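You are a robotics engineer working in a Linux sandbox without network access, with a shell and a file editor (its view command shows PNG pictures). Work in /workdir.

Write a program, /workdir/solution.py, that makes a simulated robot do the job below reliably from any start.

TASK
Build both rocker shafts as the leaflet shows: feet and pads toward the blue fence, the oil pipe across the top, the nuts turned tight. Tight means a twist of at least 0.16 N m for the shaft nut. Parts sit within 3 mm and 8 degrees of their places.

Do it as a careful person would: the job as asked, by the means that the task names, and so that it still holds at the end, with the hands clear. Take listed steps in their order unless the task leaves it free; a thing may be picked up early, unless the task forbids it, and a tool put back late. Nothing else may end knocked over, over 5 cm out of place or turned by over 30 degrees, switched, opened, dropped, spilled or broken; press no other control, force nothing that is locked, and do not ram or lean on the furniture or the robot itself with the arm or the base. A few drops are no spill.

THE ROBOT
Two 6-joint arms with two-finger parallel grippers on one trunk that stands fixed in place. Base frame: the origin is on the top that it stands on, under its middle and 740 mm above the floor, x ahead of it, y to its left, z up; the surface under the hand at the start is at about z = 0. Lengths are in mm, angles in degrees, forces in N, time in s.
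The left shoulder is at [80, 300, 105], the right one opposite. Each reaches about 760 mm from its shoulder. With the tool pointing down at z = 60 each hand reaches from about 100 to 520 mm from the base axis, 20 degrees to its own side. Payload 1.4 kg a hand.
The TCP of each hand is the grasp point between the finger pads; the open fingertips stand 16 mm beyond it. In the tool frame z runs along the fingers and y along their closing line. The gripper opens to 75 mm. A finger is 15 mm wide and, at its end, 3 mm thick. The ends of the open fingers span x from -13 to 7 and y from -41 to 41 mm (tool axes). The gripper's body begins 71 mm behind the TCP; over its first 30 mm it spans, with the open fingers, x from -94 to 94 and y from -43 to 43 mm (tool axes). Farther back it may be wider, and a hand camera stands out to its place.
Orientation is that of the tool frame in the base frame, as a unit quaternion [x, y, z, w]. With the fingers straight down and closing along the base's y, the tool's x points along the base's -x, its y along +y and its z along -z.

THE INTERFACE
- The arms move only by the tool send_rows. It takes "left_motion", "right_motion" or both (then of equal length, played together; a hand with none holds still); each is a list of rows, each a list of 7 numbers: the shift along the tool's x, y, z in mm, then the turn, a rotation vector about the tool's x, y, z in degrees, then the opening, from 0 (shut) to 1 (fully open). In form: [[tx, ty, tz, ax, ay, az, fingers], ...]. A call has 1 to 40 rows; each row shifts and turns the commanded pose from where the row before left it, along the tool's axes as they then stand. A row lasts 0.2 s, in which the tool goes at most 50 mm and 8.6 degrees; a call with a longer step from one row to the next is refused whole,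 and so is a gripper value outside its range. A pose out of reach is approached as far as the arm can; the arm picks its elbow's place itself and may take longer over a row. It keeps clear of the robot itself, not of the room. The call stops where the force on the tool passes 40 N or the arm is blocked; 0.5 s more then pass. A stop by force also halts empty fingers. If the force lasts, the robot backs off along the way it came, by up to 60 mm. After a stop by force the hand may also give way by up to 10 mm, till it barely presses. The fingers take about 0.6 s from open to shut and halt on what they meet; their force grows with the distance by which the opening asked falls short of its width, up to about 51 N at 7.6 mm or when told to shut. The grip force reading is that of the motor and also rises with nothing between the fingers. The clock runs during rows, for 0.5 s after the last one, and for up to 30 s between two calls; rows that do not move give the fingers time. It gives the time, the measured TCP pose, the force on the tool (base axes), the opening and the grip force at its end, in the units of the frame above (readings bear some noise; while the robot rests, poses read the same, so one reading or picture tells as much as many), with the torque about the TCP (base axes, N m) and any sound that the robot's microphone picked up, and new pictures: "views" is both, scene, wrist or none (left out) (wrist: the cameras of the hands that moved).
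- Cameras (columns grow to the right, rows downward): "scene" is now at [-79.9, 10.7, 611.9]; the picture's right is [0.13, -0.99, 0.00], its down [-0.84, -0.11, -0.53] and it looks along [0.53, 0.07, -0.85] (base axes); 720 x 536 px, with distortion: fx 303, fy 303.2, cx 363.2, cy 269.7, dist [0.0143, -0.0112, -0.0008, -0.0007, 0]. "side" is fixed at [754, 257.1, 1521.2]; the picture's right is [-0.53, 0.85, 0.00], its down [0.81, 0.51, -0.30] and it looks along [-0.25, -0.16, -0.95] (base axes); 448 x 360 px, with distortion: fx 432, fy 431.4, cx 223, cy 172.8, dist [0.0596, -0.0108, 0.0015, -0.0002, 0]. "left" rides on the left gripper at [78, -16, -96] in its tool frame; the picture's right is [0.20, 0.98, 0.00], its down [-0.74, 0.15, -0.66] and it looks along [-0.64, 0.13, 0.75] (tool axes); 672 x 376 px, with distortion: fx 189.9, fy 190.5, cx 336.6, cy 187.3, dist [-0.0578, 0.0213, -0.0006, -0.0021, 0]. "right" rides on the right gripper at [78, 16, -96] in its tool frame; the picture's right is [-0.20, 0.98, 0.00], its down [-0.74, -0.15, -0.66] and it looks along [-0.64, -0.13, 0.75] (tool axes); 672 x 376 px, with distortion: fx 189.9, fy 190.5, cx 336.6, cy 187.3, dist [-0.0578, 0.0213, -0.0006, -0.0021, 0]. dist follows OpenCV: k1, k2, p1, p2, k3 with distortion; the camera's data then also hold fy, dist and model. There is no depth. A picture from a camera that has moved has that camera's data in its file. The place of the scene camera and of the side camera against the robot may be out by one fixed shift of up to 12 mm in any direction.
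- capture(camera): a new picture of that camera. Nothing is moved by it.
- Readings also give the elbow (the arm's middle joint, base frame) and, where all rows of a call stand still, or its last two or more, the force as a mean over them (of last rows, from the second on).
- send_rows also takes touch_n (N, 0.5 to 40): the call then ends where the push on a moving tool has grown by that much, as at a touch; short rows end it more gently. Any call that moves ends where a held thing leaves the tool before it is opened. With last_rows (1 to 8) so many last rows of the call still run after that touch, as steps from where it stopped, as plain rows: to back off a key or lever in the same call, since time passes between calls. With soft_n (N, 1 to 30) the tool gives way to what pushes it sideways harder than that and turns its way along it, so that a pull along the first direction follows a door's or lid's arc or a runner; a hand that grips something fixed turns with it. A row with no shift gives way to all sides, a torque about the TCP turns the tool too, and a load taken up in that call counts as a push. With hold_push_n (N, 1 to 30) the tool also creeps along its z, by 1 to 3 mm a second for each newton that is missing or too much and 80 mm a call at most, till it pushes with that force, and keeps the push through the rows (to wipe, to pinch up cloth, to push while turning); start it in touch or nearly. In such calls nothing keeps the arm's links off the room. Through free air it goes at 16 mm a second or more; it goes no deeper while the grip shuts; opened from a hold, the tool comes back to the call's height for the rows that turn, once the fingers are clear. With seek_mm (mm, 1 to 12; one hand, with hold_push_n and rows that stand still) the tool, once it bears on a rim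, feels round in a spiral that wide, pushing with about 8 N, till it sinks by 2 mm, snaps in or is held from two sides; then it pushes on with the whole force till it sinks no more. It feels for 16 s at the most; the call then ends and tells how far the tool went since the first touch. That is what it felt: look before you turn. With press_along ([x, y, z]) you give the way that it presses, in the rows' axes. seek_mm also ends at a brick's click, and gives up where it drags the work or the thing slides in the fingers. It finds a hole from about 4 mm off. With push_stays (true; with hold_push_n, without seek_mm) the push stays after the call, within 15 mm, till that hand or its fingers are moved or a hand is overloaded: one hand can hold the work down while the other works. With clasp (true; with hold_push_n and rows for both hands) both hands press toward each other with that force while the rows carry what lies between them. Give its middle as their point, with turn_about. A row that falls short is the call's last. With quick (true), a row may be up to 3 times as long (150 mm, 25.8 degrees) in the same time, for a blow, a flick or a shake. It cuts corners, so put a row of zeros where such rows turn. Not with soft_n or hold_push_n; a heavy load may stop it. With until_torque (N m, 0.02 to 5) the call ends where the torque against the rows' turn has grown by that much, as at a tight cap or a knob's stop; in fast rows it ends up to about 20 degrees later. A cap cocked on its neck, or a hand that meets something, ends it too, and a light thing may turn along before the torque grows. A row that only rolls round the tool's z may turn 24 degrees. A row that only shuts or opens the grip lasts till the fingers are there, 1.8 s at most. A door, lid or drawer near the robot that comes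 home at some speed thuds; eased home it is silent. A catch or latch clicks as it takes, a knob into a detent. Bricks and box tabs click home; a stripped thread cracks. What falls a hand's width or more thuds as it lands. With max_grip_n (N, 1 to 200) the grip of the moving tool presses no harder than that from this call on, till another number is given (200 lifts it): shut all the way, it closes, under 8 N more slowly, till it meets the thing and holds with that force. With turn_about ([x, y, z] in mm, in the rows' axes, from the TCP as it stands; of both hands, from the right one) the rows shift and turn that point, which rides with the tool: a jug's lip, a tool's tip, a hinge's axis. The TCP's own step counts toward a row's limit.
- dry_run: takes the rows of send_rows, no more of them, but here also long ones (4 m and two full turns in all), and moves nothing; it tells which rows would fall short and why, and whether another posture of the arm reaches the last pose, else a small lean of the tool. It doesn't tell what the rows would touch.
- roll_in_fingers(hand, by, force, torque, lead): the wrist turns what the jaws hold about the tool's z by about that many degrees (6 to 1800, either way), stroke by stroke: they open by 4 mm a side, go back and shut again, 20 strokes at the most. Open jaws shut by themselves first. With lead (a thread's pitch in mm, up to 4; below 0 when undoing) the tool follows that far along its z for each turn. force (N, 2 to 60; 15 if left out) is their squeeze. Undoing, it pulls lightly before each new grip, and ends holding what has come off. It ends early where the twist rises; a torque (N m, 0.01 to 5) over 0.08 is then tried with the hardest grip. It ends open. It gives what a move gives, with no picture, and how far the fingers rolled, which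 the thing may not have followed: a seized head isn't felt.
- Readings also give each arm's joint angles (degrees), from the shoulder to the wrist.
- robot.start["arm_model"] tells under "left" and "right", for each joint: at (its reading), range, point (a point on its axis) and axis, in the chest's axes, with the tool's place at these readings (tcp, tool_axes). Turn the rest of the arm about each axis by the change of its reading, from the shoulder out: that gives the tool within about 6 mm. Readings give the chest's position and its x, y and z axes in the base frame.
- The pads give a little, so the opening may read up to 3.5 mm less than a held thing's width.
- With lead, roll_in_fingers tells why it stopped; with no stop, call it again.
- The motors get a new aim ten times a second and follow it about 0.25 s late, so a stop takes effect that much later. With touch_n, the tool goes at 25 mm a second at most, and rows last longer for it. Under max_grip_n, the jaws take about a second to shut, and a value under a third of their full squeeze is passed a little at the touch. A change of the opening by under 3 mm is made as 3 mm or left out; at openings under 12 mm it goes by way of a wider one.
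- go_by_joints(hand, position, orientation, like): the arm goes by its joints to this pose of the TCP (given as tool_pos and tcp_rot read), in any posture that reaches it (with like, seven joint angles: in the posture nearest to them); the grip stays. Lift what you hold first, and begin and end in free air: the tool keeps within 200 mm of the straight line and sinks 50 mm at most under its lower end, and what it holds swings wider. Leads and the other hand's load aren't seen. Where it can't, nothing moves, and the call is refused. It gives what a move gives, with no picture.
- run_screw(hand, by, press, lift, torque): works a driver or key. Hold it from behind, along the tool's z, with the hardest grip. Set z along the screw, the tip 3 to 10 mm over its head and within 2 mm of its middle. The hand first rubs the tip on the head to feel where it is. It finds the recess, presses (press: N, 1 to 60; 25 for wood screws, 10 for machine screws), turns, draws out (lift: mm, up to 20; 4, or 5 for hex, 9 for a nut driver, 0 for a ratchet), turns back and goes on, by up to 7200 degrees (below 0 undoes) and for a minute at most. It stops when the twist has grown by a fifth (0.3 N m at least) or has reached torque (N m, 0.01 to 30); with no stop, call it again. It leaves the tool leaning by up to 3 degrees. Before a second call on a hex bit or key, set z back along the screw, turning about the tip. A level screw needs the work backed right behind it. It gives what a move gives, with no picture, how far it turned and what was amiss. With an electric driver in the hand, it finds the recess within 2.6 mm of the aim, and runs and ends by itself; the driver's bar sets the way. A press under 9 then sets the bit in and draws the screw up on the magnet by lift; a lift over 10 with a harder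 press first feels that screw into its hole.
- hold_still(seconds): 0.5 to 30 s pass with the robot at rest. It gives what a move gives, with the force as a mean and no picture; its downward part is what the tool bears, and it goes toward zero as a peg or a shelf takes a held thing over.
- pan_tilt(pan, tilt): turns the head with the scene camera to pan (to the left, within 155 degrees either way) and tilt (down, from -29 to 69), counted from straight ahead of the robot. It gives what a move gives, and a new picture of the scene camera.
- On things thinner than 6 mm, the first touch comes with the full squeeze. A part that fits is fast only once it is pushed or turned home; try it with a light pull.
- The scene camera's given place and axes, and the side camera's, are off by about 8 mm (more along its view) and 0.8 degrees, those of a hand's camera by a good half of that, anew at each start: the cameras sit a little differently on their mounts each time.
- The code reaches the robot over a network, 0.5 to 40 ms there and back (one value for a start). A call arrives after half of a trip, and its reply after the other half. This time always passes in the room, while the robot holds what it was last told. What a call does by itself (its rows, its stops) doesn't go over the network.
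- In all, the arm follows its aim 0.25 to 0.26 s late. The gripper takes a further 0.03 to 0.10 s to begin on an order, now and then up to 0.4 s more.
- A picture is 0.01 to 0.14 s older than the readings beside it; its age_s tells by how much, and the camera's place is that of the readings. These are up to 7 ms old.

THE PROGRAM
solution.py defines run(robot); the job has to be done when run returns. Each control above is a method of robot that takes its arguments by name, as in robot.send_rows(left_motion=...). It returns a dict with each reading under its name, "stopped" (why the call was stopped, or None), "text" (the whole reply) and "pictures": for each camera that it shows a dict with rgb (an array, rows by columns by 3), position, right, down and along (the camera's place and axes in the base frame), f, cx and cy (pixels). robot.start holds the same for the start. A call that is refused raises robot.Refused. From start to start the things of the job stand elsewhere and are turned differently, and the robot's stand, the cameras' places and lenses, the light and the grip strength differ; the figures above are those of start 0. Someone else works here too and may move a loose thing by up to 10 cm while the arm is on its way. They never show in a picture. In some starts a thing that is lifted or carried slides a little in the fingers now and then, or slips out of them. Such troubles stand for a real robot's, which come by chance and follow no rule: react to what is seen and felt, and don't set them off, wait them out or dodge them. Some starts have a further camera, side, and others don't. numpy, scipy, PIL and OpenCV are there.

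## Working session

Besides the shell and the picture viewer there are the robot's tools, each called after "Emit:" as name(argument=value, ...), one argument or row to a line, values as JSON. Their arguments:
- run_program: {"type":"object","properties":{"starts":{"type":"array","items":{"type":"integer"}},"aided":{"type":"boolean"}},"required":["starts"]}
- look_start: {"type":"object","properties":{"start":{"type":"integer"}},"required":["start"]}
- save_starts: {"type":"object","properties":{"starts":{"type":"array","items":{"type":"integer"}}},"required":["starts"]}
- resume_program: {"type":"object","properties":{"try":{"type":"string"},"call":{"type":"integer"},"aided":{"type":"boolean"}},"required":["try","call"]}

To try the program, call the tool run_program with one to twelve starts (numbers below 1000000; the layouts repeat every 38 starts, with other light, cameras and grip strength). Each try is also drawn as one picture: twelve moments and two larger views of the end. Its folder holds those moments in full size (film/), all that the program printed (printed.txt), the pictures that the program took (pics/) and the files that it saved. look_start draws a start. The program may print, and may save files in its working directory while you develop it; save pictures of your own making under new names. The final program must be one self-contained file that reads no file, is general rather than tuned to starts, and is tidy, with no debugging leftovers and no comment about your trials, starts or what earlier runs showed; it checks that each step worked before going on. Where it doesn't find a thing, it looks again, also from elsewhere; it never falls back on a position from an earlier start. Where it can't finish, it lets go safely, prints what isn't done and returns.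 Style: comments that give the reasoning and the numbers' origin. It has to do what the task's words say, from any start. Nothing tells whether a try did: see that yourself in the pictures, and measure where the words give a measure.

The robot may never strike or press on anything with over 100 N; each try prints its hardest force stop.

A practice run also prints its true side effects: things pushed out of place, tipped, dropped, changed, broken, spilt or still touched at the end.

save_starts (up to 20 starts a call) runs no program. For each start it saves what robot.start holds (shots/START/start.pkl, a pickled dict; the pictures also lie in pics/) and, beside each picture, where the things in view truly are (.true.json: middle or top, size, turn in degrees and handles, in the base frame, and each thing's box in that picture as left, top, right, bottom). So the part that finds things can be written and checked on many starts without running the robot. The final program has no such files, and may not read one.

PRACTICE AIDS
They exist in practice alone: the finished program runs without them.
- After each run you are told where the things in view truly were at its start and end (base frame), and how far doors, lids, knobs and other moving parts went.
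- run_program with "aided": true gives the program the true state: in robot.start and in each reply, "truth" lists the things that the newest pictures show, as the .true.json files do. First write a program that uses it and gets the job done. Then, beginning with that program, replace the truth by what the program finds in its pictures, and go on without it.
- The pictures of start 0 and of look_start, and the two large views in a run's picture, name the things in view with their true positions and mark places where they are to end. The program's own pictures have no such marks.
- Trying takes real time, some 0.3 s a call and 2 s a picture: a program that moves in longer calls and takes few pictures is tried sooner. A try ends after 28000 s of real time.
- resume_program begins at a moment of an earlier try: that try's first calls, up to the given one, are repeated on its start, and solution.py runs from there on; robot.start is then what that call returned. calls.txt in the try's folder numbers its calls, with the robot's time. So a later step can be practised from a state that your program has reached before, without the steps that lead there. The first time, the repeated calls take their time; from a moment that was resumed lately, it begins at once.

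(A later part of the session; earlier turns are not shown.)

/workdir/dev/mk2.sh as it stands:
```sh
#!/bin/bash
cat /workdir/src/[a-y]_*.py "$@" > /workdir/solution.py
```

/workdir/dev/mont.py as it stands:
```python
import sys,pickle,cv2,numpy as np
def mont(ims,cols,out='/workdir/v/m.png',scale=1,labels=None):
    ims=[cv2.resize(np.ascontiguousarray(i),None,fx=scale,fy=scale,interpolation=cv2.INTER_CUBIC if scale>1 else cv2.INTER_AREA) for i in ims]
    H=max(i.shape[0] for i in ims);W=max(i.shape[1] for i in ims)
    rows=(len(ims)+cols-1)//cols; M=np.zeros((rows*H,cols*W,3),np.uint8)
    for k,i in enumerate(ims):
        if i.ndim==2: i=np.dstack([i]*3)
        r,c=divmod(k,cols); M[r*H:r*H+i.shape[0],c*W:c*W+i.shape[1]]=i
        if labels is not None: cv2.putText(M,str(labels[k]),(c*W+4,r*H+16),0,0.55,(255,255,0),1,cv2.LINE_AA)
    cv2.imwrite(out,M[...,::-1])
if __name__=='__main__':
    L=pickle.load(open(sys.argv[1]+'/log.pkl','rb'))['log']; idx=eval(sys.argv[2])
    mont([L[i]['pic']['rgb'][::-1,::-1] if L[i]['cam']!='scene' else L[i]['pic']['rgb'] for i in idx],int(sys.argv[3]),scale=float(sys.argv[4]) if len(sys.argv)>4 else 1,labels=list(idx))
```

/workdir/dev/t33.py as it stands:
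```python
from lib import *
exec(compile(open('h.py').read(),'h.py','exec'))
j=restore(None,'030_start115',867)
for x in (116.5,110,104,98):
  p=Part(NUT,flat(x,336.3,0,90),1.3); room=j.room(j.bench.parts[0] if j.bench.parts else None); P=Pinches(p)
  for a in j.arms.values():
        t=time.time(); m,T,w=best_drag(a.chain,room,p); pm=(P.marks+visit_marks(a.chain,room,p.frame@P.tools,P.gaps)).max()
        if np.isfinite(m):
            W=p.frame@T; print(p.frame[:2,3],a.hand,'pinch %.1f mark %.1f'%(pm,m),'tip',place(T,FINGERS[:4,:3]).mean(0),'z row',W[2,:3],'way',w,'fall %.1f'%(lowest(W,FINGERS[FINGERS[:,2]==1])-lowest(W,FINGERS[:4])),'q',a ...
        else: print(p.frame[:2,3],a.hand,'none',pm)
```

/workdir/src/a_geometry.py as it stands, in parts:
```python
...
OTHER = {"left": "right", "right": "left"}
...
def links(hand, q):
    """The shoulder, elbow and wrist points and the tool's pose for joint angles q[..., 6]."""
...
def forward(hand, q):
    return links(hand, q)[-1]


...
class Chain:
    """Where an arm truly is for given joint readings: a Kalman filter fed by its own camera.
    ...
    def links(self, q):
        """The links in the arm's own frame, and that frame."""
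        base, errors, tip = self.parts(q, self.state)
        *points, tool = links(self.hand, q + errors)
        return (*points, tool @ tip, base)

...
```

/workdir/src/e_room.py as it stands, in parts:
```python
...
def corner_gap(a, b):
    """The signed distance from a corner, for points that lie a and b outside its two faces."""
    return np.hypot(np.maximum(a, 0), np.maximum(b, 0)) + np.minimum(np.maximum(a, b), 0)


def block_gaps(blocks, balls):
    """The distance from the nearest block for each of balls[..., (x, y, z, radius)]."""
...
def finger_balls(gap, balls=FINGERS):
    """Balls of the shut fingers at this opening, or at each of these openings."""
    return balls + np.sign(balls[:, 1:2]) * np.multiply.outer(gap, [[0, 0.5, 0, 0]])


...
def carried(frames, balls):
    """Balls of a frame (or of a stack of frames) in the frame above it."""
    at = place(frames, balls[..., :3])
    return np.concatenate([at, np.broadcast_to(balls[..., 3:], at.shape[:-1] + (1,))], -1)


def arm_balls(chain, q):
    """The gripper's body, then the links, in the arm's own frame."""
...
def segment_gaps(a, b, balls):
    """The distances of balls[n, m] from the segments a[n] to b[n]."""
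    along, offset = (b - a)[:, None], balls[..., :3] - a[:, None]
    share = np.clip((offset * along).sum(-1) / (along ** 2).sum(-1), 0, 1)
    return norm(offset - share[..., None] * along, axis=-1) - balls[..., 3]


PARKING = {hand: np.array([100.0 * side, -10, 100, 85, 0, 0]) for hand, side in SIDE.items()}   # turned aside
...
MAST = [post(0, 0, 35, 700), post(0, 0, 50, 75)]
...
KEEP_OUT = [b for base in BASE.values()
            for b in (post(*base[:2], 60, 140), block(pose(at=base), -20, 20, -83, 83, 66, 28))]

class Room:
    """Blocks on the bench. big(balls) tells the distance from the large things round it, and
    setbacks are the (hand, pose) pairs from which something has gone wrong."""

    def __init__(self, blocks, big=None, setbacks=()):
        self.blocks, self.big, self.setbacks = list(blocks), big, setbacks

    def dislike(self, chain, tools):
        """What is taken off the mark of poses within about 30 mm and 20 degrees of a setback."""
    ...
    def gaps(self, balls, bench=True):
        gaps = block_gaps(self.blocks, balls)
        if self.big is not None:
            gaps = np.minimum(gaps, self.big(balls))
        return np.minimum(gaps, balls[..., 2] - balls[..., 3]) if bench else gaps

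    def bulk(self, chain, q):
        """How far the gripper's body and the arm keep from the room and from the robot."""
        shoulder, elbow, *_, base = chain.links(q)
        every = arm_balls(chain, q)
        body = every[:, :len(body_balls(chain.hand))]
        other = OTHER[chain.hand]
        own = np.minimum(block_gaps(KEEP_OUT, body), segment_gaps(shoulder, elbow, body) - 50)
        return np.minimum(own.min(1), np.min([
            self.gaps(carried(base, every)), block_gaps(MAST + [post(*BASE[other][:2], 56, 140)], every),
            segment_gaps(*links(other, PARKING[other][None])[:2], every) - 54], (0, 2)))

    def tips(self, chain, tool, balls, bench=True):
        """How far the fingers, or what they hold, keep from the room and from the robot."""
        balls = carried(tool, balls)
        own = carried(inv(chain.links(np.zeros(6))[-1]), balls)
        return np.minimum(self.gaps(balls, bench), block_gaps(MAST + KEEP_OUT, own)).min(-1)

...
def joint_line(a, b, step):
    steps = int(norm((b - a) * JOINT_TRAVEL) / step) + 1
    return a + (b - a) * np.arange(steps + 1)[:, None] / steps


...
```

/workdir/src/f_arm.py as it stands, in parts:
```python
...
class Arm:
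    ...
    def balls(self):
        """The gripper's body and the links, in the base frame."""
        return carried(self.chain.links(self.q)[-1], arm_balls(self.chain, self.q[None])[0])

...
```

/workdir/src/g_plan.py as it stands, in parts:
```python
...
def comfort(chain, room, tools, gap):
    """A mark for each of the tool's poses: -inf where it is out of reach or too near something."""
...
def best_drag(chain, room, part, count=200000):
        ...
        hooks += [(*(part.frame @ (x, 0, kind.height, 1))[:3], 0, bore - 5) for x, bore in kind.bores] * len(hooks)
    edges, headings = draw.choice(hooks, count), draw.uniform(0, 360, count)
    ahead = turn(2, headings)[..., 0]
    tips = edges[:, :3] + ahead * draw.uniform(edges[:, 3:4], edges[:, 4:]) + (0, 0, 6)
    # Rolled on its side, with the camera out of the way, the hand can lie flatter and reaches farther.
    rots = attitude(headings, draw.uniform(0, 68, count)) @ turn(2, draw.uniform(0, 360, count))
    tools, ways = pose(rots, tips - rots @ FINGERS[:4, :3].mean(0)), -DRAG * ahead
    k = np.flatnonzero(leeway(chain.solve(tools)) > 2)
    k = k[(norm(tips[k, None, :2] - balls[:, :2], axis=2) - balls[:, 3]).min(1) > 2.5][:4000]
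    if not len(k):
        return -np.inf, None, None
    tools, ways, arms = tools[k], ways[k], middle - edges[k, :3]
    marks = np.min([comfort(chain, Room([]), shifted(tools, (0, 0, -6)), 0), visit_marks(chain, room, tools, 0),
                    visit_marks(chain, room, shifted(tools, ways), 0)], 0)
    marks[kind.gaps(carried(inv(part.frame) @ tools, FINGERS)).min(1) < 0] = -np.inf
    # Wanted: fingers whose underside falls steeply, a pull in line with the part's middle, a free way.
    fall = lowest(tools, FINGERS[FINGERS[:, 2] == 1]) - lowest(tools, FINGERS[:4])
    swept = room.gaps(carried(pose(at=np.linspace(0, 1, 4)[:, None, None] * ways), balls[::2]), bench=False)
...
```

```bash
cd /workdir/dev; export OMP_NUM_THREADS=1; cat > t36.py <<'EOF'
from lib import *
ch=Chain('right'); ch.GIVE=0*ch.GIVE
for run in ('030_start115','032_start115'):
  C=pickle.load(open('../runs/%s/log.pkl'%run,'rb'))['calls']; prev=None
  for i,c in enumerate(C):
    if 'cmds' in c and c['h']=='right' and c['n']>867:
        text=c['out']['text']+(C[i-1]['out'].get('text','') if c['name']!='send_rows' else '')
        Q=c['cmds']; Q=np.vstack([joint_line(a,b,6) for a,b in zip(Q,Q[1:])]+[Q]); B=arm_balls(ch,Q); F=carried(forward('right',Q),finger_balls(c['out']['right_finger_gap']))
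        s,e=links('left',PARKING['left'][None])[:2]; g=segment_gaps(s,e,B); f=segment_gaps(s,e,F); k=np.unravel_index(g.argmin(),g.shape); kf=np.unravel_index(f.argmin(),f.shape)
        if min(g.min(),f.min())<75: print(run[:3],c['n'],'body %.0f'%g.min(),k[1],B[k].round(),'fingers %.0f'%f.min(),F[kf].round(),'LEANT' if 'leant' in text else '','OTHER' if 'other arm' in text else '')
EOF
python t36.py
```

```text
030 884 body 76 0 [136. 260. 181.  14.] fingers 73 [125. 275. 167.   2.]  
030 912 body 105 0 [126. 185. 293.  14.] fingers 71 [133. 281. 249.   2.]  
030 915 body 73 0 [128. 266. 116.  14.] fingers 79 [115. 268.  85.   2.]  
030 916 body 71 0 [126. 269. 111.  14.] fingers 78 [113. 271.  80.   2.]  
030 918 body 71 0 [126. 268. 111.  14.] fingers 78 [112. 269.  80.   2.]  
030 920 body 77 0 [132. 264. 122.  14.] fingers 74 [121. 279. 106.   2.] LEANT 
030 921 body 69 0 [133. 267. 182.  14.] fingers 67 [118. 272. 176.   2.]  
030 953 body 105 0 [126. 185. 293.  14.] fingers 72 [133. 281. 249.   2.]  
030 956 body 72 0 [127. 267. 116.  14.] fingers 78 [114. 268.  85.   2.]  
030 958 body 72 0 [128. 268. 111.  14.] fingers 79 [114. 269.  80.   2.]  
030 960 body 76 0 [132. 264. 125.  14.] fingers 74 [121. 278. 110.   2.] LEANT 
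030 961 body 69 0 [132. 265. 184.  14.] fingers 67 [117. 270. 178.   2.]  
030 988 body 69 0 [126. 269. 128.  14.] fingers 74 [115. 275.  88.   2.]  
030 989 body 68 0 [127. 272. 126.  14.] fingers 73 [115. 278.  85.   2.]  
030 990 body 69 0 [127. 270. 127.  14.] fingers 74 [115. 276.  87.   2.]  
030 991 body 70 0 [127. 269. 128.  14.] fingers 74 [115. 275.  88.   2.]  
030 992 body 70 0 [128. 268. 129.  14.] fingers 75 [115. 274.  89.   2.]  
030 994 body 71 0 [127. 266. 130.  14.] fingers 76 [115. 272.  89.   2.]  
030 995 body 71 0 [127. 265. 130.  14.] fingers 76 [114. 270.  90.   2.]  
030 996 body 72 0 [127. 264. 131.  14.] fingers 76 [114. 269.  90.   2.]  
030 998 body 74 0 [127. 263. 118.  14.] fingers 80 [114. 269.  77.   2.]  
030 1000 body 75 0 [132. 265. 133.  14.] fingers 73 [121. 278. 117.   2.] LEANT 
030 1001 body 68 0 [132. 265. 198.  14.] fingers 66 [117. 270. 193.   2.]  
030 1025 body 113 0 [122. 173. 292.  14.] fingers 70 [131. 279. 245.   2.]  
030 1033 body 72 0 [128. 253. 185.  14.] fingers 68 [121. 280. 163.   2.]  
030 1035 body 118 0 [126. 165. 317.  14.] fingers 74 [136. 272. 284.   2.]  
030 1061 body 104 0 [125. 185. 293.  14.] fingers 70 [132. 281. 250.   2.]  
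030 1064 body 71 0 [125. 267. 116.  14.] fingers 77 [112. 268.  85.   2.]  
030 1066 body 71 0 [126. 268. 111.  14.] fingers 77 [112. 269.  81.   2.]  
030 1068 body 76 0 [130. 262. 126.  14.] fingers 74 [120. 276. 111.   2.] LEANT 
030 1069 body 69 0 [130. 263. 183.  14.] fingers 67 [120. 279. 169.   2.]  
030 1093 body 112 0 [122. 174. 292.  14.] fingers 70 [131. 280. 245.   2.]  
030 1101 body 75 0 [132. 254. 184.  14.] fingers 71 [125. 280. 162.   2.]  
030 1128 body 68 0 [126. 270. 130.  14.] fingers 74 [115. 276.  89.   2.]  
030 1129 body 68 0 [127. 271. 126.  14.] fingers 73 [114. 277.  86.   2.]  
030 1130 body 71 0 [126. 266. 119.  14.] fingers 78 [110. 264.  89.   2.]  
030 1131 body 72 0 [126. 265. 120.  14.] fingers 79 [113. 269.  80.   2.]  
030 1132 body 72 0 [126. 263. 122.  14.] fingers 79 [114. 268.  82.   2.]  
030 1134 body 72 0 [126. 263. 123.  14.] fingers 78 [114. 270.  83.   2.]  
030 1135 body 74 0 [127. 262. 122.  14.] fingers 79 [114. 268.  82.   2.]  
030 1137 body 74 0 [127. 263. 114.  14.] fingers 81 [111. 260.  84.   2.]  
030 1139 body 75 0 [132. 266. 132.  14.] fingers 73 [121. 279. 116.   2.] LEANT 
030 1140 body 68 0 [132. 265. 199.  14.] fingers 65 [117. 270. 193.   2.]  
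030 1172 body 68 0 [126. 270. 128.  14.] fingers 74 [115. 276.  87.   2.]  
030 1173 body 65 0 [125. 274. 125.  14.] fingers 70 [110. 273.  95.   2.]  
030 1175 body 66 0 [124. 272. 122.  14.] fingers 71 [108. 270.  92.   2.]  OTHER
030 1177 body 73 0 [131. 267. 132.  14.] fingers 71 [116. 272. 127.   2.] LEANT 
030 1178 body 66 0 [131. 266. 200.  14.] fingers 64 [116. 271. 195.   2.]  
030 1206 body 72 0 [120. 258. 116.  14.] fingers 80 [112. 268.  75.   2.]  
030 1208 body 82 0 [126. 248. 124.  14.] fingers 74 [123. 291.  83.   2.] LEANT 
030 1209 body 73 0 [126. 250. 185.  14.] fingers 67 [125. 296. 147.   2.]  
032 880 body 94 11 [164. 287. 165.  14.] fingers 68 [122. 301.  93.   2.] LEANT 
032 882 body 102 11 [171. 280. 174.  14.] fingers 75 [130. 307.  89.   2.]  
032 907 body 84 7 [156. 295. 176.  14.] fingers 64 [120. 316.  92.   2.] LEANT OTHER
032 909 body 96 7 [167. 288. 186.  14.] fingers 75 [132. 314.  94.   2.]  
032 972 body 70 7 [140. 303. 120.  14.] fingers 92 [139. 292.  72.   2.]  
032 973 body 71 7 [141. 304. 115.  14.] fingers 94 [147. 305.  79.   2.]  
032 974 body 71 7 [142. 304. 119.  14.] fingers 93 [145. 308.  73.   2.]  
032 975 body 72 7 [142. 305. 121.  14.] fingers 93 [138. 296.  64.   2.]  
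032 976 body 72 7 [142. 304. 123.  14.] fingers 92 [138. 296.  66.   2.]  
032 978 body 71 7 [142. 305. 136.  14.] fingers 86 [137. 298.  78.   2.]  
032 979 body 71 7 [141. 301. 124.  14.] fingers 90 [143. 304.  78.   2.]  
032 980 body 73 7 [142. 301. 121.  14.] fingers 94 [146. 304.  75.   2.]  
032 981 body 73 7 [143. 303. 125.  14.] fingers 93 [139. 294.  67.   2.]  
032 982 body 74 7 [144. 303. 111.  14.] fingers 97 [150. 304.  75.   2.]  
032 996 body 73 3 [135. 265. 171.  14.] fingers 81 [138. 286. 167.   2.]  
```

```bash
cd /workdir/dev; ./px <<'EOF'
f='src/e_room.py'
sub(f,'''class Room:''','''def parked_gaps(hand, balls):
    """The distance from the upper arm of this parked arm, and from its shoulder's motor."""
    shoulder, elbow = links(hand, PARKING[hand][None])[:2]
    x, y, z = np.moveaxis(balls[..., :3] - shoulder, -1, 0)
    return np.minimum(segment_gaps(shoulder, elbow, balls) - 50,
                      corner_gap(np.abs(x) - 62, np.hypot(y, z) - 42) - balls[..., 3])


class Room:''')
sub(f,'segment_gaps(*links(other, PARKING[other][None])[:2], every) - 54]','parked_gaps(other, every)]')
sub(f,'return np.minimum(self.gaps(balls, bench), block_gaps(MAST + KEEP_OUT, own)).min(-1)','''return np.min([self.gaps(balls, bench), block_gaps(MAST + KEEP_OUT, own),
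                       parked_gaps(OTHER[chain.hand], own) - 6], (0, -1))''')
EOF
export OMP_NUM_THREADS=1; python t33.py; grep -n "\.tips(" ../src/*
```

```text
[116.5 336.3] left none -inf
[116.5 336.3] right pinch -inf mark 16.7 tip [ 0.2  0.1 21. ] z row [-0.7  0.3 -0.6] way [ 19.7 -56.7  -0. ] fall 7.0 q [ 75.1  58.2  52.8  22.9 -26.9   1.6] 1.5s
[110.  336.3] left none -inf
[110.  336.3] right pinch -inf mark 14.1 tip [ 0.2  0.1 21. ] z row [-0.7  0.3 -0.6] way [ 19.7 -56.7  -0. ] fall 7.0 q [ 75.7  57.6  54.   22.1 -26.4   2.1] 1.5s
[104.  336.3] left none -inf
[104.  336.3] right none -inf
[ 98.  336.3] left none -inf
[ 98.  336.3] right pinch -inf mark 11.4 tip [ 0.4  0.2 21. ] z row [-0.7  0.5 -0.5] way [ 30. -52.  -0.] fall 6.0 q [ 74.   63.5  44.8  27.2 -37.2   6. ] 1.4s
../src/e_room.py:156:        return np.minimum(self.bulk(chain, q), self.tips(chain, chain.tool(q), balls))
../src/g_plan.py:34:        tips = room.tips(chain, tools[good], finger_balls(gap[good] if np.ndim(gap) else gap), bench=False)
```

```bash
cd /workdir/dev; ./px <<'EOF'
f='src/g_plan.py'
sub(f,'''.min(1) > 2.5][:4000]
''','''.min(1) > 2.5][:15000]
    k = k[np.isfinite(comfort(chain, room, tools[k], 0))][:2000]
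''')
EOF
export OMP_NUM_THREADS=1; python t33.py; time ./all.sh 11 19 0 17 23 37; for s in 11 19 0 17 23 37; do cat /tmp/sim$s.txt; done
```

```text
[116.5 336.3] left none -inf
[116.5 336.3] right pinch -inf mark 17.9 tip [ 0.4  0.2 21. ] z row [-0.7  0.3 -0.6] way [ 22.2 -55.7  -0. ] fall 7.7 q [ 75.4  62.8  41.4  33.8 -27.4  -5.3] 1.6s
[110.  336.3] left none -inf
[110.  336.3] right pinch -inf mark 15.3 tip [ 0.4  0.2 21. ] z row [-0.7  0.4 -0.6] way [ 22.1 -55.8  -0. ] fall 6.6 q [ 75.   58.4  53.4  21.6 -29.4   2.7] 1.5s
[104.  336.3] left none -inf
[104.  336.3] right pinch -inf mark 11.4 tip [ 0.2  0.1 21. ] z row [-0.6  0.6 -0.5] way [ 31.2 -51.2  -0. ] fall 4.6 q [ 71.9  63.5  49.6  18.4 -42.3  16.8] 1.5s
[ 98.  336.3] left none -inf
[ 98.  336.3] right pinch -inf mark 11.4 tip [ 0.4  0.2 21. ] z row [-0.7  0.5 -0.5] way [ 30. -52.  -0.] fall 6.0 q [ 74.   63.5  44.8  27.2 -37.2   6. ] 1.4s
A nut is tight, at 0.50 N m.
A nut is tight, at 0.50 N m.
11 robot s 1419 calls 635 rows 5446 pics 142 cpu 74 staged 11
A nut is tight, at 0.50 N m.
A nut is tight, at 0.50 N m.
19 robot s 1451 calls 632 rows 5612 pics 138 cpu 75 staged 9
A nut is tight, at 0.50 N m.
A nut is tight, at 0.50 N m.
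0 robot s 1363 calls 589 rows 5280 pics 130 cpu 68 staged 5
A nut is tight, at 0.50 N m.
A nut is tight, at 0.50 N m.
17 robot s 1365 calls 601 rows 5265 pics 132 cpu 71 staged 6
A nut is tight, at 0.50 N m.
A nut is tight, at 0.50 N m.
23 robot s 1506 calls 647 rows 5846 pics 140 cpu 98 staged 10
A nut is tight, at 0.50 N m.
A nut is tight, at 0.50 N m.
37 robot s 1291 calls 573 rows 4966 pics 130 cpu 54 staged 5
real	4m2.121s
user	7m15.892s
sys	0m4.426s
```

```bash
cd /workdir/dev; ./mk2.sh h.py e15.py
```

```text
(no output)
```

Emit:
run_program(
  starts=[163,158,159,162,164,165,167,168],
)

```text
start 163: the program ran to its end; ended at 1724 s after 644 calls; force stops 0; side effects: none; picture: runs/033_start163/film.png
truly, at the start (base frame, mm): shaft pedestal middle [128.0, -19.0, 11.0], turned -32.0 degrees; thrust washer middle [370.0, 158.0, 14.0], turned -135.0 degrees; inlet rocker middle [775.0, 584.0, 8.0], turned -14.0 degrees; spacer sleeve middle [143.0, 237.0, 12.0], turned -176.0 degrees; inlet rocker middle [333.0, 614.0, 8.0], turned -94.0 degrees; thrust washer middle [326.0, 114.0, 14.0], turned -135.0 degrees; shaft pedestal middle [506.0, 213.0, 11.0], turned -173.0 degrees; shaft pedestal middle [251.0, 345.0, 11.0], turned 120.0 degrees; thrust washer middle [282.0, 70.0, 14.0], turned -135.0 degrees; exhaust rocker middle [392.0, 496.0, 8.0], turned 115.0 degrees; spacer sleeve middle [337.0, 401.0, 12.0], turned -92.0 degrees; exhaust rocker middle [582.0, 513.0, 8.0], turned 125.0 degrees; thrust washer middle [238.0, 26.0, 14.0], turned -135.0 degrees; shaft pedestal middle [189.0, 446.0, 11.0], turned 168.0 degrees; oil pipe middle [266.0, 498.0, 12.0], turned -32.0 degrees; shaft nut middle [613.0, 561.0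, 8.0], turned 51.0 degrees
truly, at the end (base frame, mm): shaft pedestal middle [481.0, 388.0, 51.0], turned -136.0 degrees; thrust washer middle [386.0, 301.0, 64.0], turned -136.0 degrees; inlet rocker middle [775.0, 584.0, 8.0], turned -14.0 degrees; spacer sleeve middle [385.0, 300.0, 94.0], turned 115.0 degrees; inlet rocker middle [484.0, 398.0, 74.0], turned -135.0 degrees; thrust washer middle [477.0, 392.0, 64.0], turned 180.0 degrees; shaft pedestal middle [506.0, 213.0, 11.0], turned -173.0 degrees; shaft pedestal middle [390.0, 296.0, 51.0], turned -136.0 degrees; thrust washer middle [282.0, 70.0, 14.0], turned -135.0 degrees; exhaust rocker middle [389.0, 303.0, 74.0], turned -135.0 degrees; spacer sleeve middle [477.0, 393.0, 94.0], turned -108.0 degrees; exhaust rocker middle [582.0, 513.0, 8.0], turned 125.0 degrees; thrust washer middle [238.0, 26.0, 14.0], turned -135.0 degrees; shaft pedestal middle [189.0, 446.0, 11.0], turned 168.0 degrees; oil pipe middle [266.0, 498.0, 12.0], turned -32.0 degrees; shaft nut middle [613.0, 561.0, 8.0], turned 51.0 degrees
Trying again, as no inlet rocker is in sight.
Trying again, as no inlet rocker can be reached.
Trying again, as no inlet rocker can be reached.
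Trying again, as no inlet rocker can be reached.
Trying again, as no inlet rocker can be reached.
Trying again, as no inlet rocker can be reached.
Trying again, as no inlet rocker can be reached.
Trying again, as no inlet rocker can be reached.
Trying again, as no inlet rocker can be reached.
Trying again, as no inlet rocker can be reached.
Stopped, as the inlet rocker couldn't be fitted. Not fitted: inlet rocker, exhaust rocker, washer, washer, pedestal, pedestal, pipe, nut, nut.

start 158: the program ran to its end; ended at 2153 s after 1042 calls; force stops 0; side effects: none; picture: runs/033_start158/film.png
truly, at the start (base frame, mm): shaft pedestal middle [361.0, -141.0, 11.0], turned 85.0 degrees; thrust washer middle [450.0, -127.0, 14.0], turned -90.0 degrees; inlet rocker middle [166.0, 104.0, 8.0], turned -42.0 degrees; spacer sleeve middle [419.0, -389.0, 12.0], turned -114.0 degrees; inlet rocker middle [540.0, 57.0, 8.0], turned 9.0 degrees; thrust washer middle [450.0, -189.0, 14.0], turned -90.0 degrees; shaft pedestal middle [187.0, -26.0, 11.0], turned -15.0 degrees; shaft pedestal middle [330.0, -351.0, 11.0], turned 70.0 degrees; thrust washer middle [450.0, -251.0, 14.0], turned -90.0 degrees; exhaust rocker middle [472.0, 359.0, 8.0], turned 57.0 degrees; spacer sleeve middle [143.0, -237.0, 12.0], turned -35.0 degrees; exhaust rocker middle [373.0, 244.0, 8.0], turned 79.0 degrees; thrust washer middle [450.0, -313.0, 14.0], turned -90.0 degrees; shaft pedestal middle [243.0, -135.0, 11.0], turned 178.0 degrees; oil pipe middle [268.0, 55.0, 12.0], turned -80.0 degrees; shaft nut middle [474.0, 228.0, 8.0], turned 14.0 degrees
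truly, at the end (base frame, mm): shaft pedestal middle [366.0, 115.0, 137.0], turned -91.0 degrees; thrust washer middle [360.0, 115.0, 124.0], turned -120.0 degrees; inlet rocker middle [361.0, 123.0, 74.0], turned -91.0 degrees; spacer sleeve middle [360.0, 115.0, 94.0], turned -101.0 degrees; inlet rocker middle [361.0, 124.0, 114.0], turned -90.0 degrees; thrust washer middle [360.0, -15.0, 64.0], turned -75.0 degrees; shaft pedestal middle [366.0, -15.0, 51.0], turned -88.0 degrees; shaft pedestal middle [366.0, -15.0, 137.0], turned -92.0 degrees; thrust washer middle [360.0, -15.0, 124.0], turned -45.0 degrees; exhaust rocker middle [361.0, -11.0, 74.0], turned -90.0 degrees; spacer sleeve middle [360.0, -15.0, 94.0], turned 42.0 degrees; exhaust rocker middle [361.0, -10.0, 114.0], turned -90.0 degrees; thrust washer middle [360.0, 115.0, 64.0], turned -45.0 degrees; shaft pedestal middle [366.0, 115.0, 51.0], turned -89.0 degrees; oil pipe middle [359.0, 50.0, 161.0], turned -90.0 degrees; shaft nut middle [360.0, -15.0, 166.0], turned -15.0 degrees
Trying again, as the left arm was stopped: stopped in row 8 (left hand): the held thing left the tool; the commanded pose is now the measured one.
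Trying again, as the fingers met something beside the pedestal.
A nut is tight, at 0.41 N m.
A nut is tight, at 0.38 N m.

start 159: the program ran to its end; ended at 2163 s after 1012 calls; force stops 0; side effects: none; picture: runs/033_start159/film.png
truly, at the start (base frame, mm): shaft pedestal middle [172.0, -50.0, 11.0], turned 52.0 degrees; thrust washer middle [400.0, -77.0, 14.0], turned -90.0 degrees; inlet rocker middle [87.0, 465.0, 8.0], turned -74.0 degrees; spacer sleeve middle [102.0, -114.0, 12.0], turned -163.0 degrees; inlet rocker middle [322.0, 377.0, 8.0], turned 132.0 degrees; thrust washer middle [400.0, -139.0, 14.0], turned -90.0 degrees; shaft pedestal middle [474.0, 134.0, 11.0], turned -78.0 degrees; shaft pedestal middle [218.0, -338.0, 11.0], turned -63.0 degrees; thrust washer middle [400.0, -201.0, 14.0], turned -90.0 degrees; exhaust rocker middle [162.0, 236.0, 8.0], turned -100.0 degrees; spacer sleeve middle [464.0, -168.0, 12.0], turned 115.0 degrees; exhaust rocker middle [449.0, 536.0, 8.0], turned -60.0 degrees; thrust washer middle [400.0, -263.0, 14.0], turned -90.0 degrees; shaft pedestal middle [337.0, -378.0, 11.0], turned 167.0 degrees; oil pipe middle [493.0, -25.0, 12.0], turned -101.0 degrees; shaft nut middle [247.0, 261.0, 8.0], turned -3.0 degrees
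truly, at the end (base frame, mm): shaft pedestal middle [316.0, 165.0, 51.0], turned -89.0 degrees; thrust washer middle [310.0, 165.0, 124.0], turned -135.0 degrees; inlet rocker middle [311.0, 173.0, 114.0], turned -90.0 degrees; spacer sleeve middle [310.0, 165.0, 94.0], turned -58.0 degrees; inlet rocker middle [311.0, 173.0, 74.0], turned -90.0 degrees; thrust washer middle [310.0, 165.0, 64.0], turned -44.0 degrees; shaft pedestal middle [316.0, 165.0, 137.0], turned -91.0 degrees; shaft pedestal middle [316.0, 35.0, 137.0], turned -91.0 degrees; thrust washer middle [310.0, 35.0, 64.0], turned -75.0 degrees; exhaust rocker middle [311.0, 39.0, 114.0], turned -92.0 degrees; spacer sleeve middle [310.0, 35.0, 94.0], turned 98.0 degrees; exhaust rocker middle [311.0, 39.0, 74.0], turned -90.0 degrees; thrust washer middle [310.0, 35.0, 124.0], turned -136.0 degrees; shaft pedestal middle [316.0, 35.0, 51.0], turned -91.0 degrees; oil pipe middle [310.0, 101.0, 161.0], turned -91.0 degrees; shaft nut middle [310.0, 35.0, 166.0], turned 103.0 degrees
Trying again, as the sleeve isn't where it was.
A nut is tight, at 0.33 N m.
A nut is tight, at 0.44 N m.

start 162: the program ran to its end; ended at 1872 s after 873 calls; force stops 0; side effects: none; picture: runs/033_start162/film.png
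truly, at the start (base frame, mm): shaft pedestal middle [576.0, -238.0, 11.0], turned 154.0 degrees; thrust washer middle [400.0, -177.0, 14.0], turned -90.0 degrees; inlet rocker middle [123.0, 179.0, 8.0], turned -159.0 degrees; spacer sleeve middle [309.0, -315.0, 12.0], turned 95.0 degrees; inlet rocker middle [439.0, 117.0, 8.0], turned -89.0 degrees; thrust washer middle [400.0, -239.0, 14.0], turned -90.0 degrees; shaft pedestal middle [222.0, -173.0, 11.0], turned -147.0 degrees; shaft pedestal middle [390.0, -449.0, 11.0], turned -119.0 degrees; thrust washer middle [400.0, -301.0, 14.0], turned -90.0 degrees; exhaust rocker middle [136.0, 16.0, 8.0], turned 101.0 degrees; spacer sleeve middle [309.0, -177.0, 12.0], turned 73.0 degrees; exhaust rocker middle [436.0, 236.0, 8.0], turned 24.0 degrees; thrust washer middle [400.0, -363.0, 14.0], turned -90.0 degrees; shaft pedestal middle [477.0, -155.0, 11.0], turned -158.0 degrees; oil pipe middle [486.0, -4.0, 12.0], turned 167.0 degrees; shaft nut middle [451.0, 322.0, 8.0], turned -53.0 degrees
truly, at the end (base frame, mm): shaft pedestal middle [316.0, -65.0, 137.0], turned -88.0 degrees; thrust washer middle [310.0, -65.0, 64.0], turned -91.0 degrees; inlet rocker middle [311.0, 73.0, 114.0], turned -92.0 degrees; spacer sleeve middle [310.0, -65.0, 94.0], turned -160.0 degrees; inlet rocker middle [311.0, 73.0, 74.0], turned -90.0 degrees; thrust washer middle [310.0, 65.0, 64.0], turned -61.0 degrees; shaft pedestal middle [316.0, 65.0, 51.0], turned -91.0 degrees; shaft pedestal middle [316.0, -65.0, 51.0], turned -91.0 degrees; thrust washer middle [310.0, -65.0, 124.0], turned -45.0 degrees; exhaust rocker middle [311.0, -61.0, 74.0], turned -92.0 degrees; spacer sleeve middle [310.0, 65.0, 94.0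], turned 58.0 degrees; exhaust rocker middle [311.0, -60.0, 114.0], turned -89.0 degrees; thrust washer middle [310.0, 65.0, 124.0], turned -45.0 degrees; shaft pedestal middle [316.0, 65.0, 137.0], turned -91.0 degrees; oil pipe middle [310.0, 1.0, 161.0], turned -91.0 degrees; shaft nut middle [310.0, -65.0, 166.0], turned 161.0 degrees
A nut is tight, at 0.39 N m.
A nut is tight, at 0.50 N m.

start 164: the program ran to its end; ended at 1842 s after 872 calls; force stops 0; side effects: none; picture: runs/033_start164/film.png
truly, at the start (base frame, mm): shaft pedestal middle [595.0, -132.0, 11.0], turned 114.0 degrees; thrust washer middle [450.0, -27.0, 14.0], turned -90.0 degrees; inlet rocker middle [425.0, 430.0, 8.0], turned 136.0 degrees; spacer sleeve middle [257.0, 17.0, 12.0], turned 9.0 degrees; inlet rocker middle [206.0, 350.0, 8.0], turned -19.0 degrees; thrust washer middle [450.0, -89.0, 14.0], turned -90.0 degrees; shaft pedestal middle [376.0, -315.0, 11.0], turned -11.0 degrees; shaft pedestal middle [131.0, -60.0, 11.0], turned 145.0 degrees; thrust washer middle [450.0, -151.0, 14.0], turned -90.0 degrees; exhaust rocker middle [395.0, 572.0, 8.0], turned -97.0 degrees; spacer sleeve middle [525.0, 30.0, 12.0], turned 157.0 degrees; exhaust rocker middle [156.0, 481.0, 8.0], turned -31.0 degrees; thrust washer middle [450.0, -213.0, 14.0], turned -90.0 degrees; shaft pedestal middle [362.0, -158.0, 11.0], turned 13.0 degrees; oil pipe middle [170.0, 188.0, 12.0], turned -23.0 degrees; shaft nut middle [499.0, 230.0, 8.0], turned 96.0 degrees
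truly, at the end (base frame, mm): shaft pedestal middle [366.0, 85.0, 137.0], turned -88.0 degrees; thrust washer middle [360.0, 215.0, 64.0], turned -105.0 degrees; inlet rocker middle [361.0, 223.0, 74.0], turned -90.0 degrees; spacer sleeve middle [360.0, 215.0, 94.0], turned -4.0 degrees; inlet rocker middle [361.0, 223.0, 114.0], turned -90.0 degrees; thrust washer middle [360.0, 85.0, 64.0], turned -90.0 degrees; shaft pedestal middle [366.0, 85.0, 51.0], turned -90.0 degrees; shaft pedestal middle [366.0, 215.0, 51.0], turned -92.0 degrees; thrust washer middle [360.0, 215.0, 124.0], turned -90.0 degrees; exhaust rocker middle [361.0, 90.0, 114.0], turned -89.0 degrees; spacer sleeve middle [360.0, 85.0, 94.0], turned 127.0 degrees; exhaust rocker middle [361.0, 89.0, 74.0], turned -90.0 degrees; thrust washer middle [360.0, 85.0, 124.0], turned -45.0 degrees; shaft pedestal middle [366.0, 215.0, 137.0], turned -91.0 degrees; oil pipe middle [360.0, 150.0, 161.0], turned -89.0 degrees; shaft nut middle [360.0, 215.0, 166.0], turned -15.0 degrees
A nut is tight, at 0.34 N m.
A nut is tight, at 0.39 N m.

start 165: the program ran to its end; ended at 2067 s after 1028 calls; force stops 0; side effects: none; picture: runs/033_start165/film.png
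truly, at the start (base frame, mm): shaft pedestal middle [197.0, 70.0, 11.0], turned -163.0 degrees; thrust washer middle [450.0, -27.0, 14.0], turned -90.0 degrees; inlet rocker middle [253.0, 279.0, 8.0], turned 72.0 degrees; spacer sleeve middle [380.0, -261.0, 12.0], turned -172.0 degrees; inlet rocker middle [413.0, 340.0, 8.0], turned -167.0 degrees; thrust washer middle [450.0, -89.0, 14.0], turned -90.0 degrees; shaft pedestal middle [273.0, -203.0, 11.0], turned -41.0 degrees; shaft pedestal middle [185.0, -5.0, 11.0], turned -29.0 degrees; thrust washer middle [450.0, -151.0, 14.0], turned -90.0 degrees; exhaust rocker middle [398.0, 588.0, 8.0], turned 98.0 degrees; spacer sleeve middle [188.0, -96.0, 12.0], turned -25.0 degrees; exhaust rocker middle [151.0, 438.0, 8.0], turned -36.0 degrees; thrust washer middle [450.0, -213.0, 14.0], turned -90.0 degrees; shaft pedestal middle [528.0, -194.0, 11.0], turned 15.0 degrees; oil pipe middle [428.0, 456.0, 12.0], turned 138.0 degrees; shaft nut middle [234.0, 373.0, 8.0], turned 127.0 degrees
truly, at the end (base frame, mm): shaft pedestal middle [366.0, 215.0, 51.0], turned -90.0 degrees; thrust washer middle [360.0, 215.0, 64.0], turned -91.0 degrees; inlet rocker middle [361.0, 223.0, 74.0], turned -91.0 degrees; spacer sleeve middle [360.0, 85.0, 94.0], turned -157.0 degrees; inlet rocker middle [361.0, 224.0, 114.0], turned -89.0 degrees; thrust washer middle [360.0, 85.0, 64.0], turned -105.0 degrees; shaft pedestal middle [366.0, 215.0, 137.0], turned -91.0 degrees; shaft pedestal middle [366.0, 85.0, 51.0], turned -88.0 degrees; thrust washer middle [360.0, 215.0, 124.0], turned -75.0 degrees; exhaust rocker middle [361.0, 89.0, 74.0], turned -89.0 degrees; spacer sleeve middle [360.0, 215.0, 94.0],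 turned -40.0 degrees; exhaust rocker middle [361.0, 90.0, 114.0], turned -89.0 degrees; thrust washer middle [360.0, 85.0, 124.0], turned -60.0 degrees; shaft pedestal middle [366.0, 85.0, 137.0], turned -90.0 degrees; oil pipe middle [360.0, 150.0, 161.0], turned 89.0 degrees; shaft nut middle [360.0, 85.0, 166.0], turned -75.0 degrees
A nut is tight, at 0.53 N m.
A nut is tight, at 0.35 N m.

start 167: the program ran to its end; ended at 1833 s after 884 calls; force stops 0; side effects: none; picture: runs/033_start167/film.png
truly, at the start (base frame, mm): shaft pedestal middle [541.0, -174.0, 11.0], turned -180.0 degrees; thrust washer middle [400.0, -77.0, 14.0], turned -90.0 degrees; inlet rocker middle [51.0, 123.0, 8.0], turned -76.0 degrees; spacer sleeve middle [314.0, -106.0, 12.0], turned 132.0 degrees; inlet rocker middle [266.0, 326.0, 8.0], turned -39.0 degrees; thrust washer middle [400.0, -139.0, 14.0], turned -90.0 degrees; shaft pedestal middle [513.0, 29.0, 11.0], turned -133.0 degrees; shaft pedestal middle [192.0, -361.0, 11.0], turned -118.0 degrees; thrust washer middle [400.0, -201.0, 14.0], turned -90.0 degrees; exhaust rocker middle [132.0, 463.0, 8.0], turned 155.0 degrees; spacer sleeve middle [131.0, -149.0, 12.0], turned -170.0 degrees; exhaust rocker middle [400.0, 317.0, 8.0], turned 105.0 degrees; thrust washer middle [400.0, -263.0, 14.0], turned -90.0 degrees; shaft pedestal middle [507.0, -344.0, 11.0], turned -96.0 degrees; oil pipe middle [176.0, 39.0, 12.0], turned 52.0 degrees; shaft nut middle [227.0, 421.0, 8.0], turned -90.0 degrees
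truly, at the end (base frame, mm): shaft pedestal middle [316.0, 165.0, 137.0], turned -91.0 degrees; thrust washer middle [310.0, 165.0, 64.0], turned -120.0 degrees; inlet rocker middle [311.0, 173.0, 114.0], turned -89.0 degrees; spacer sleeve middle [310.0, 165.0, 94.0], turned 117.0 degrees; inlet rocker middle [311.0, 173.0, 74.0], turned -90.0 degrees; thrust washer middle [310.0, 35.0, 64.0], turned -75.0 degrees; shaft pedestal middle [316.0, 165.0, 51.0], turned -90.0 degrees; shaft pedestal middle [316.0, 35.0, 137.0], turned -89.0 degrees; thrust washer middle [310.0, 165.0, 124.0], turned -90.0 degrees; exhaust rocker middle [311.0, 40.0, 114.0], turned -89.0 degrees; spacer sleeve middle [310.0, 35.0, 94.0], turned -34.0 degrees; exhaust rocker middle [311.0, 39.0, 74.0], turned -92.0 degrees; thrust washer middle [310.0, 35.0, 124.0], turned -45.0 degrees; shaft pedestal middle [316.0, 35.0, 51.0], turned -90.0 degrees; oil pipe middle [309.0, 100.0, 161.0], turned 90.0 degrees; shaft nut middle [310.0, 35.0, 166.0], turned 105.0 degrees
A nut is tight, at 0.36 N m.
A nut is tight, at 0.34 N m.

start 168: the program ran to its end; ended at 1885 s after 903 calls; force stops 0; side effects: none; picture: runs/033_start168/film.png
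truly, at the start (base frame, mm): shaft pedestal middle [151.0, 28.0, 11.0], turned 58.0 degrees; thrust washer middle [450.0, -127.0, 14.0], turned -90.0 degrees; inlet rocker middle [369.0, 247.0, 8.0], turned -26.0 degrees; spacer sleeve middle [195.0, -49.0, 12.0], turned 163.0 degrees; inlet rocker middle [444.0, 464.0, 8.0], turned -169.0 degrees; thrust washer middle [450.0, -189.0, 14.0], turned -90.0 degrees; shaft pedestal middle [559.0, -191.0, 11.0], turned 147.0 degrees; shaft pedestal middle [494.0, 77.0, 11.0], turned -174.0 degrees; thrust washer middle [450.0, -251.0, 14.0], turned -90.0 degrees; exhaust rocker middle [343.0, 362.0, 8.0], turned 117.0 degrees; spacer sleeve middle [307.0, -151.0, 12.0], turned 151.0 degrees; exhaust rocker middle [180.0, 270.0, 8.0], turned 54.0 degrees; thrust washer middle [450.0, -313.0, 14.0], turned -90.0 degrees; shaft pedestal middle [526.0, -17.0, 11.0], turned -79.0 degrees; oil pipe middle [274.0, 165.0, 12.0], turned 92.0 degrees; shaft nut middle [465.0, 237.0, 8.0], turned 58.0 degrees
truly, at the end (base frame, mm): shaft pedestal middle [366.0, -15.0, 51.0], turned -91.0 degrees; thrust washer middle [360.0, -15.0, 64.0], turned -92.0 degrees; inlet rocker middle [361.0, 123.0, 74.0], turned -90.0 degrees; spacer sleeve middle [360.0, -15.0, 94.0], turned 128.0 degrees; inlet rocker middle [361.0, 124.0, 114.0], turned -90.0 degrees; thrust washer middle [360.0, 115.0, 64.0], turned -59.0 degrees; shaft pedestal middle [366.0, 115.0, 137.0], turned -91.0 degrees; shaft pedestal middle [366.0, 115.0, 51.0], turned -89.0 degrees; thrust washer middle [360.0, 115.0, 124.0], turned -45.0 degrees; exhaust rocker middle [361.0, -11.0, 74.0], turned -91.0 degrees; spacer sleeve middle [360.0, 115.0, 94.0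], turned -134.0 degrees; exhaust rocker middle [361.0, -11.0, 114.0], turned -91.0 degrees; thrust washer middle [360.0, -15.0, 124.0], turned -45.0 degrees; shaft pedestal middle [366.0, -15.0, 137.0], turned 92.0 degrees; oil pipe middle [359.0, 50.0, 161.0], turned 90.0 degrees; shaft nut middle [360.0, 115.0, 166.0], turned 40.0 degrees
Trying again, as the left arm was stopped: stopped in row 17 (left hand): the held thing left the tool; the commanded pose is now the measured one.
A nut is tight, at 0.52 N m.
A nut is tight, at 0.38 N m.
```

```bash
cd /workdir/dev; ls ../runs/033_start163; grep -n "TROUBLE\|examine\|plan inlet\|SNAP" ../runs/033_start163/notes.txt | sed -n 8,32p | cut -c1-180
```

```text
calls.txt
film
film.png
log.pkl
notes.txt
pics
printed.txt
solution.py
183: 213 p62  plan inlet rocker [18]
199: 239 p68  SNAP 239 5 clock [521.4]
221: 277 p76  SNAP 277 6 clock [593.3]
239: 308 p82  SNAP 308 7 clock [638.8]
251: 330 p86  examine sleeve [517.3  42.1   0. ] 50.55 at [515.3  42.5  -0. ] lean 0.00 yaw -179.99 [8.6 0.  0. ]
271: 362 p92  SNAP 362 8 clock [750.4]
328: 390 p106 TROUBLE no inlet rocker is in sight
338: 412 p113 examine inlet rocker [465. 445.   0.] 8.00
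345: 416 p115 examine inlet rocker [512. 244.   0.] 8.00
352: 420 p117 examine inlet rocker [540. 340.   0.] 8.00
359: 424 p119 examine inlet rocker [653.3 376.7   0. ] 8.00
366: 428 p121 examine inlet rocker [367.8 352.2   0. ] 8.00
373: 431 p123 examine inlet rocker [446.8 367.4  11.7] 8.00
380: 435 p125 examine inlet rocker [418.6 339.   11.7] 8.00
443: 466 p141 examine inlet rocker [765.  593.3   0. ] 44.98 at [790.6 581.6  -0. ] lean 0.00 yaw -13.64 [6.9 0.  0.5]
446: 466 p141 plan inlet rocker [None]
447: 466 p141 TROUBLE no inlet rocker can be reached
457: 488 p148 examine inlet rocker [781.4 588.6   0. ] 41.09 at [789.2 584.8   0. ] lean 0.00 yaw -13.03 [6.9 0.  0.2]
460: 488 p148 plan inlet rocker [None]
461: 488 p148 TROUBLE no inlet rocker can be reached
471: 509 p155 examine inlet rocker [792.8 588.4   0. ] 42.74 at [789.6 585.2  -0. ] lean 0.00 yaw -13.25 [7.2 0.  0.8]
474: 509 p155 plan inlet rocker [None]
475: 509 p155 TROUBLE no inlet rocker can be reached
485: 530 p162 examine inlet rocker [793.8 590.    0. ] 41.56 at [789.7 585.3  -0. ] lean 0.00 yaw -13.12 [7.  0.  0.9]
488: 530 p162 plan inlet rocker [None]
```

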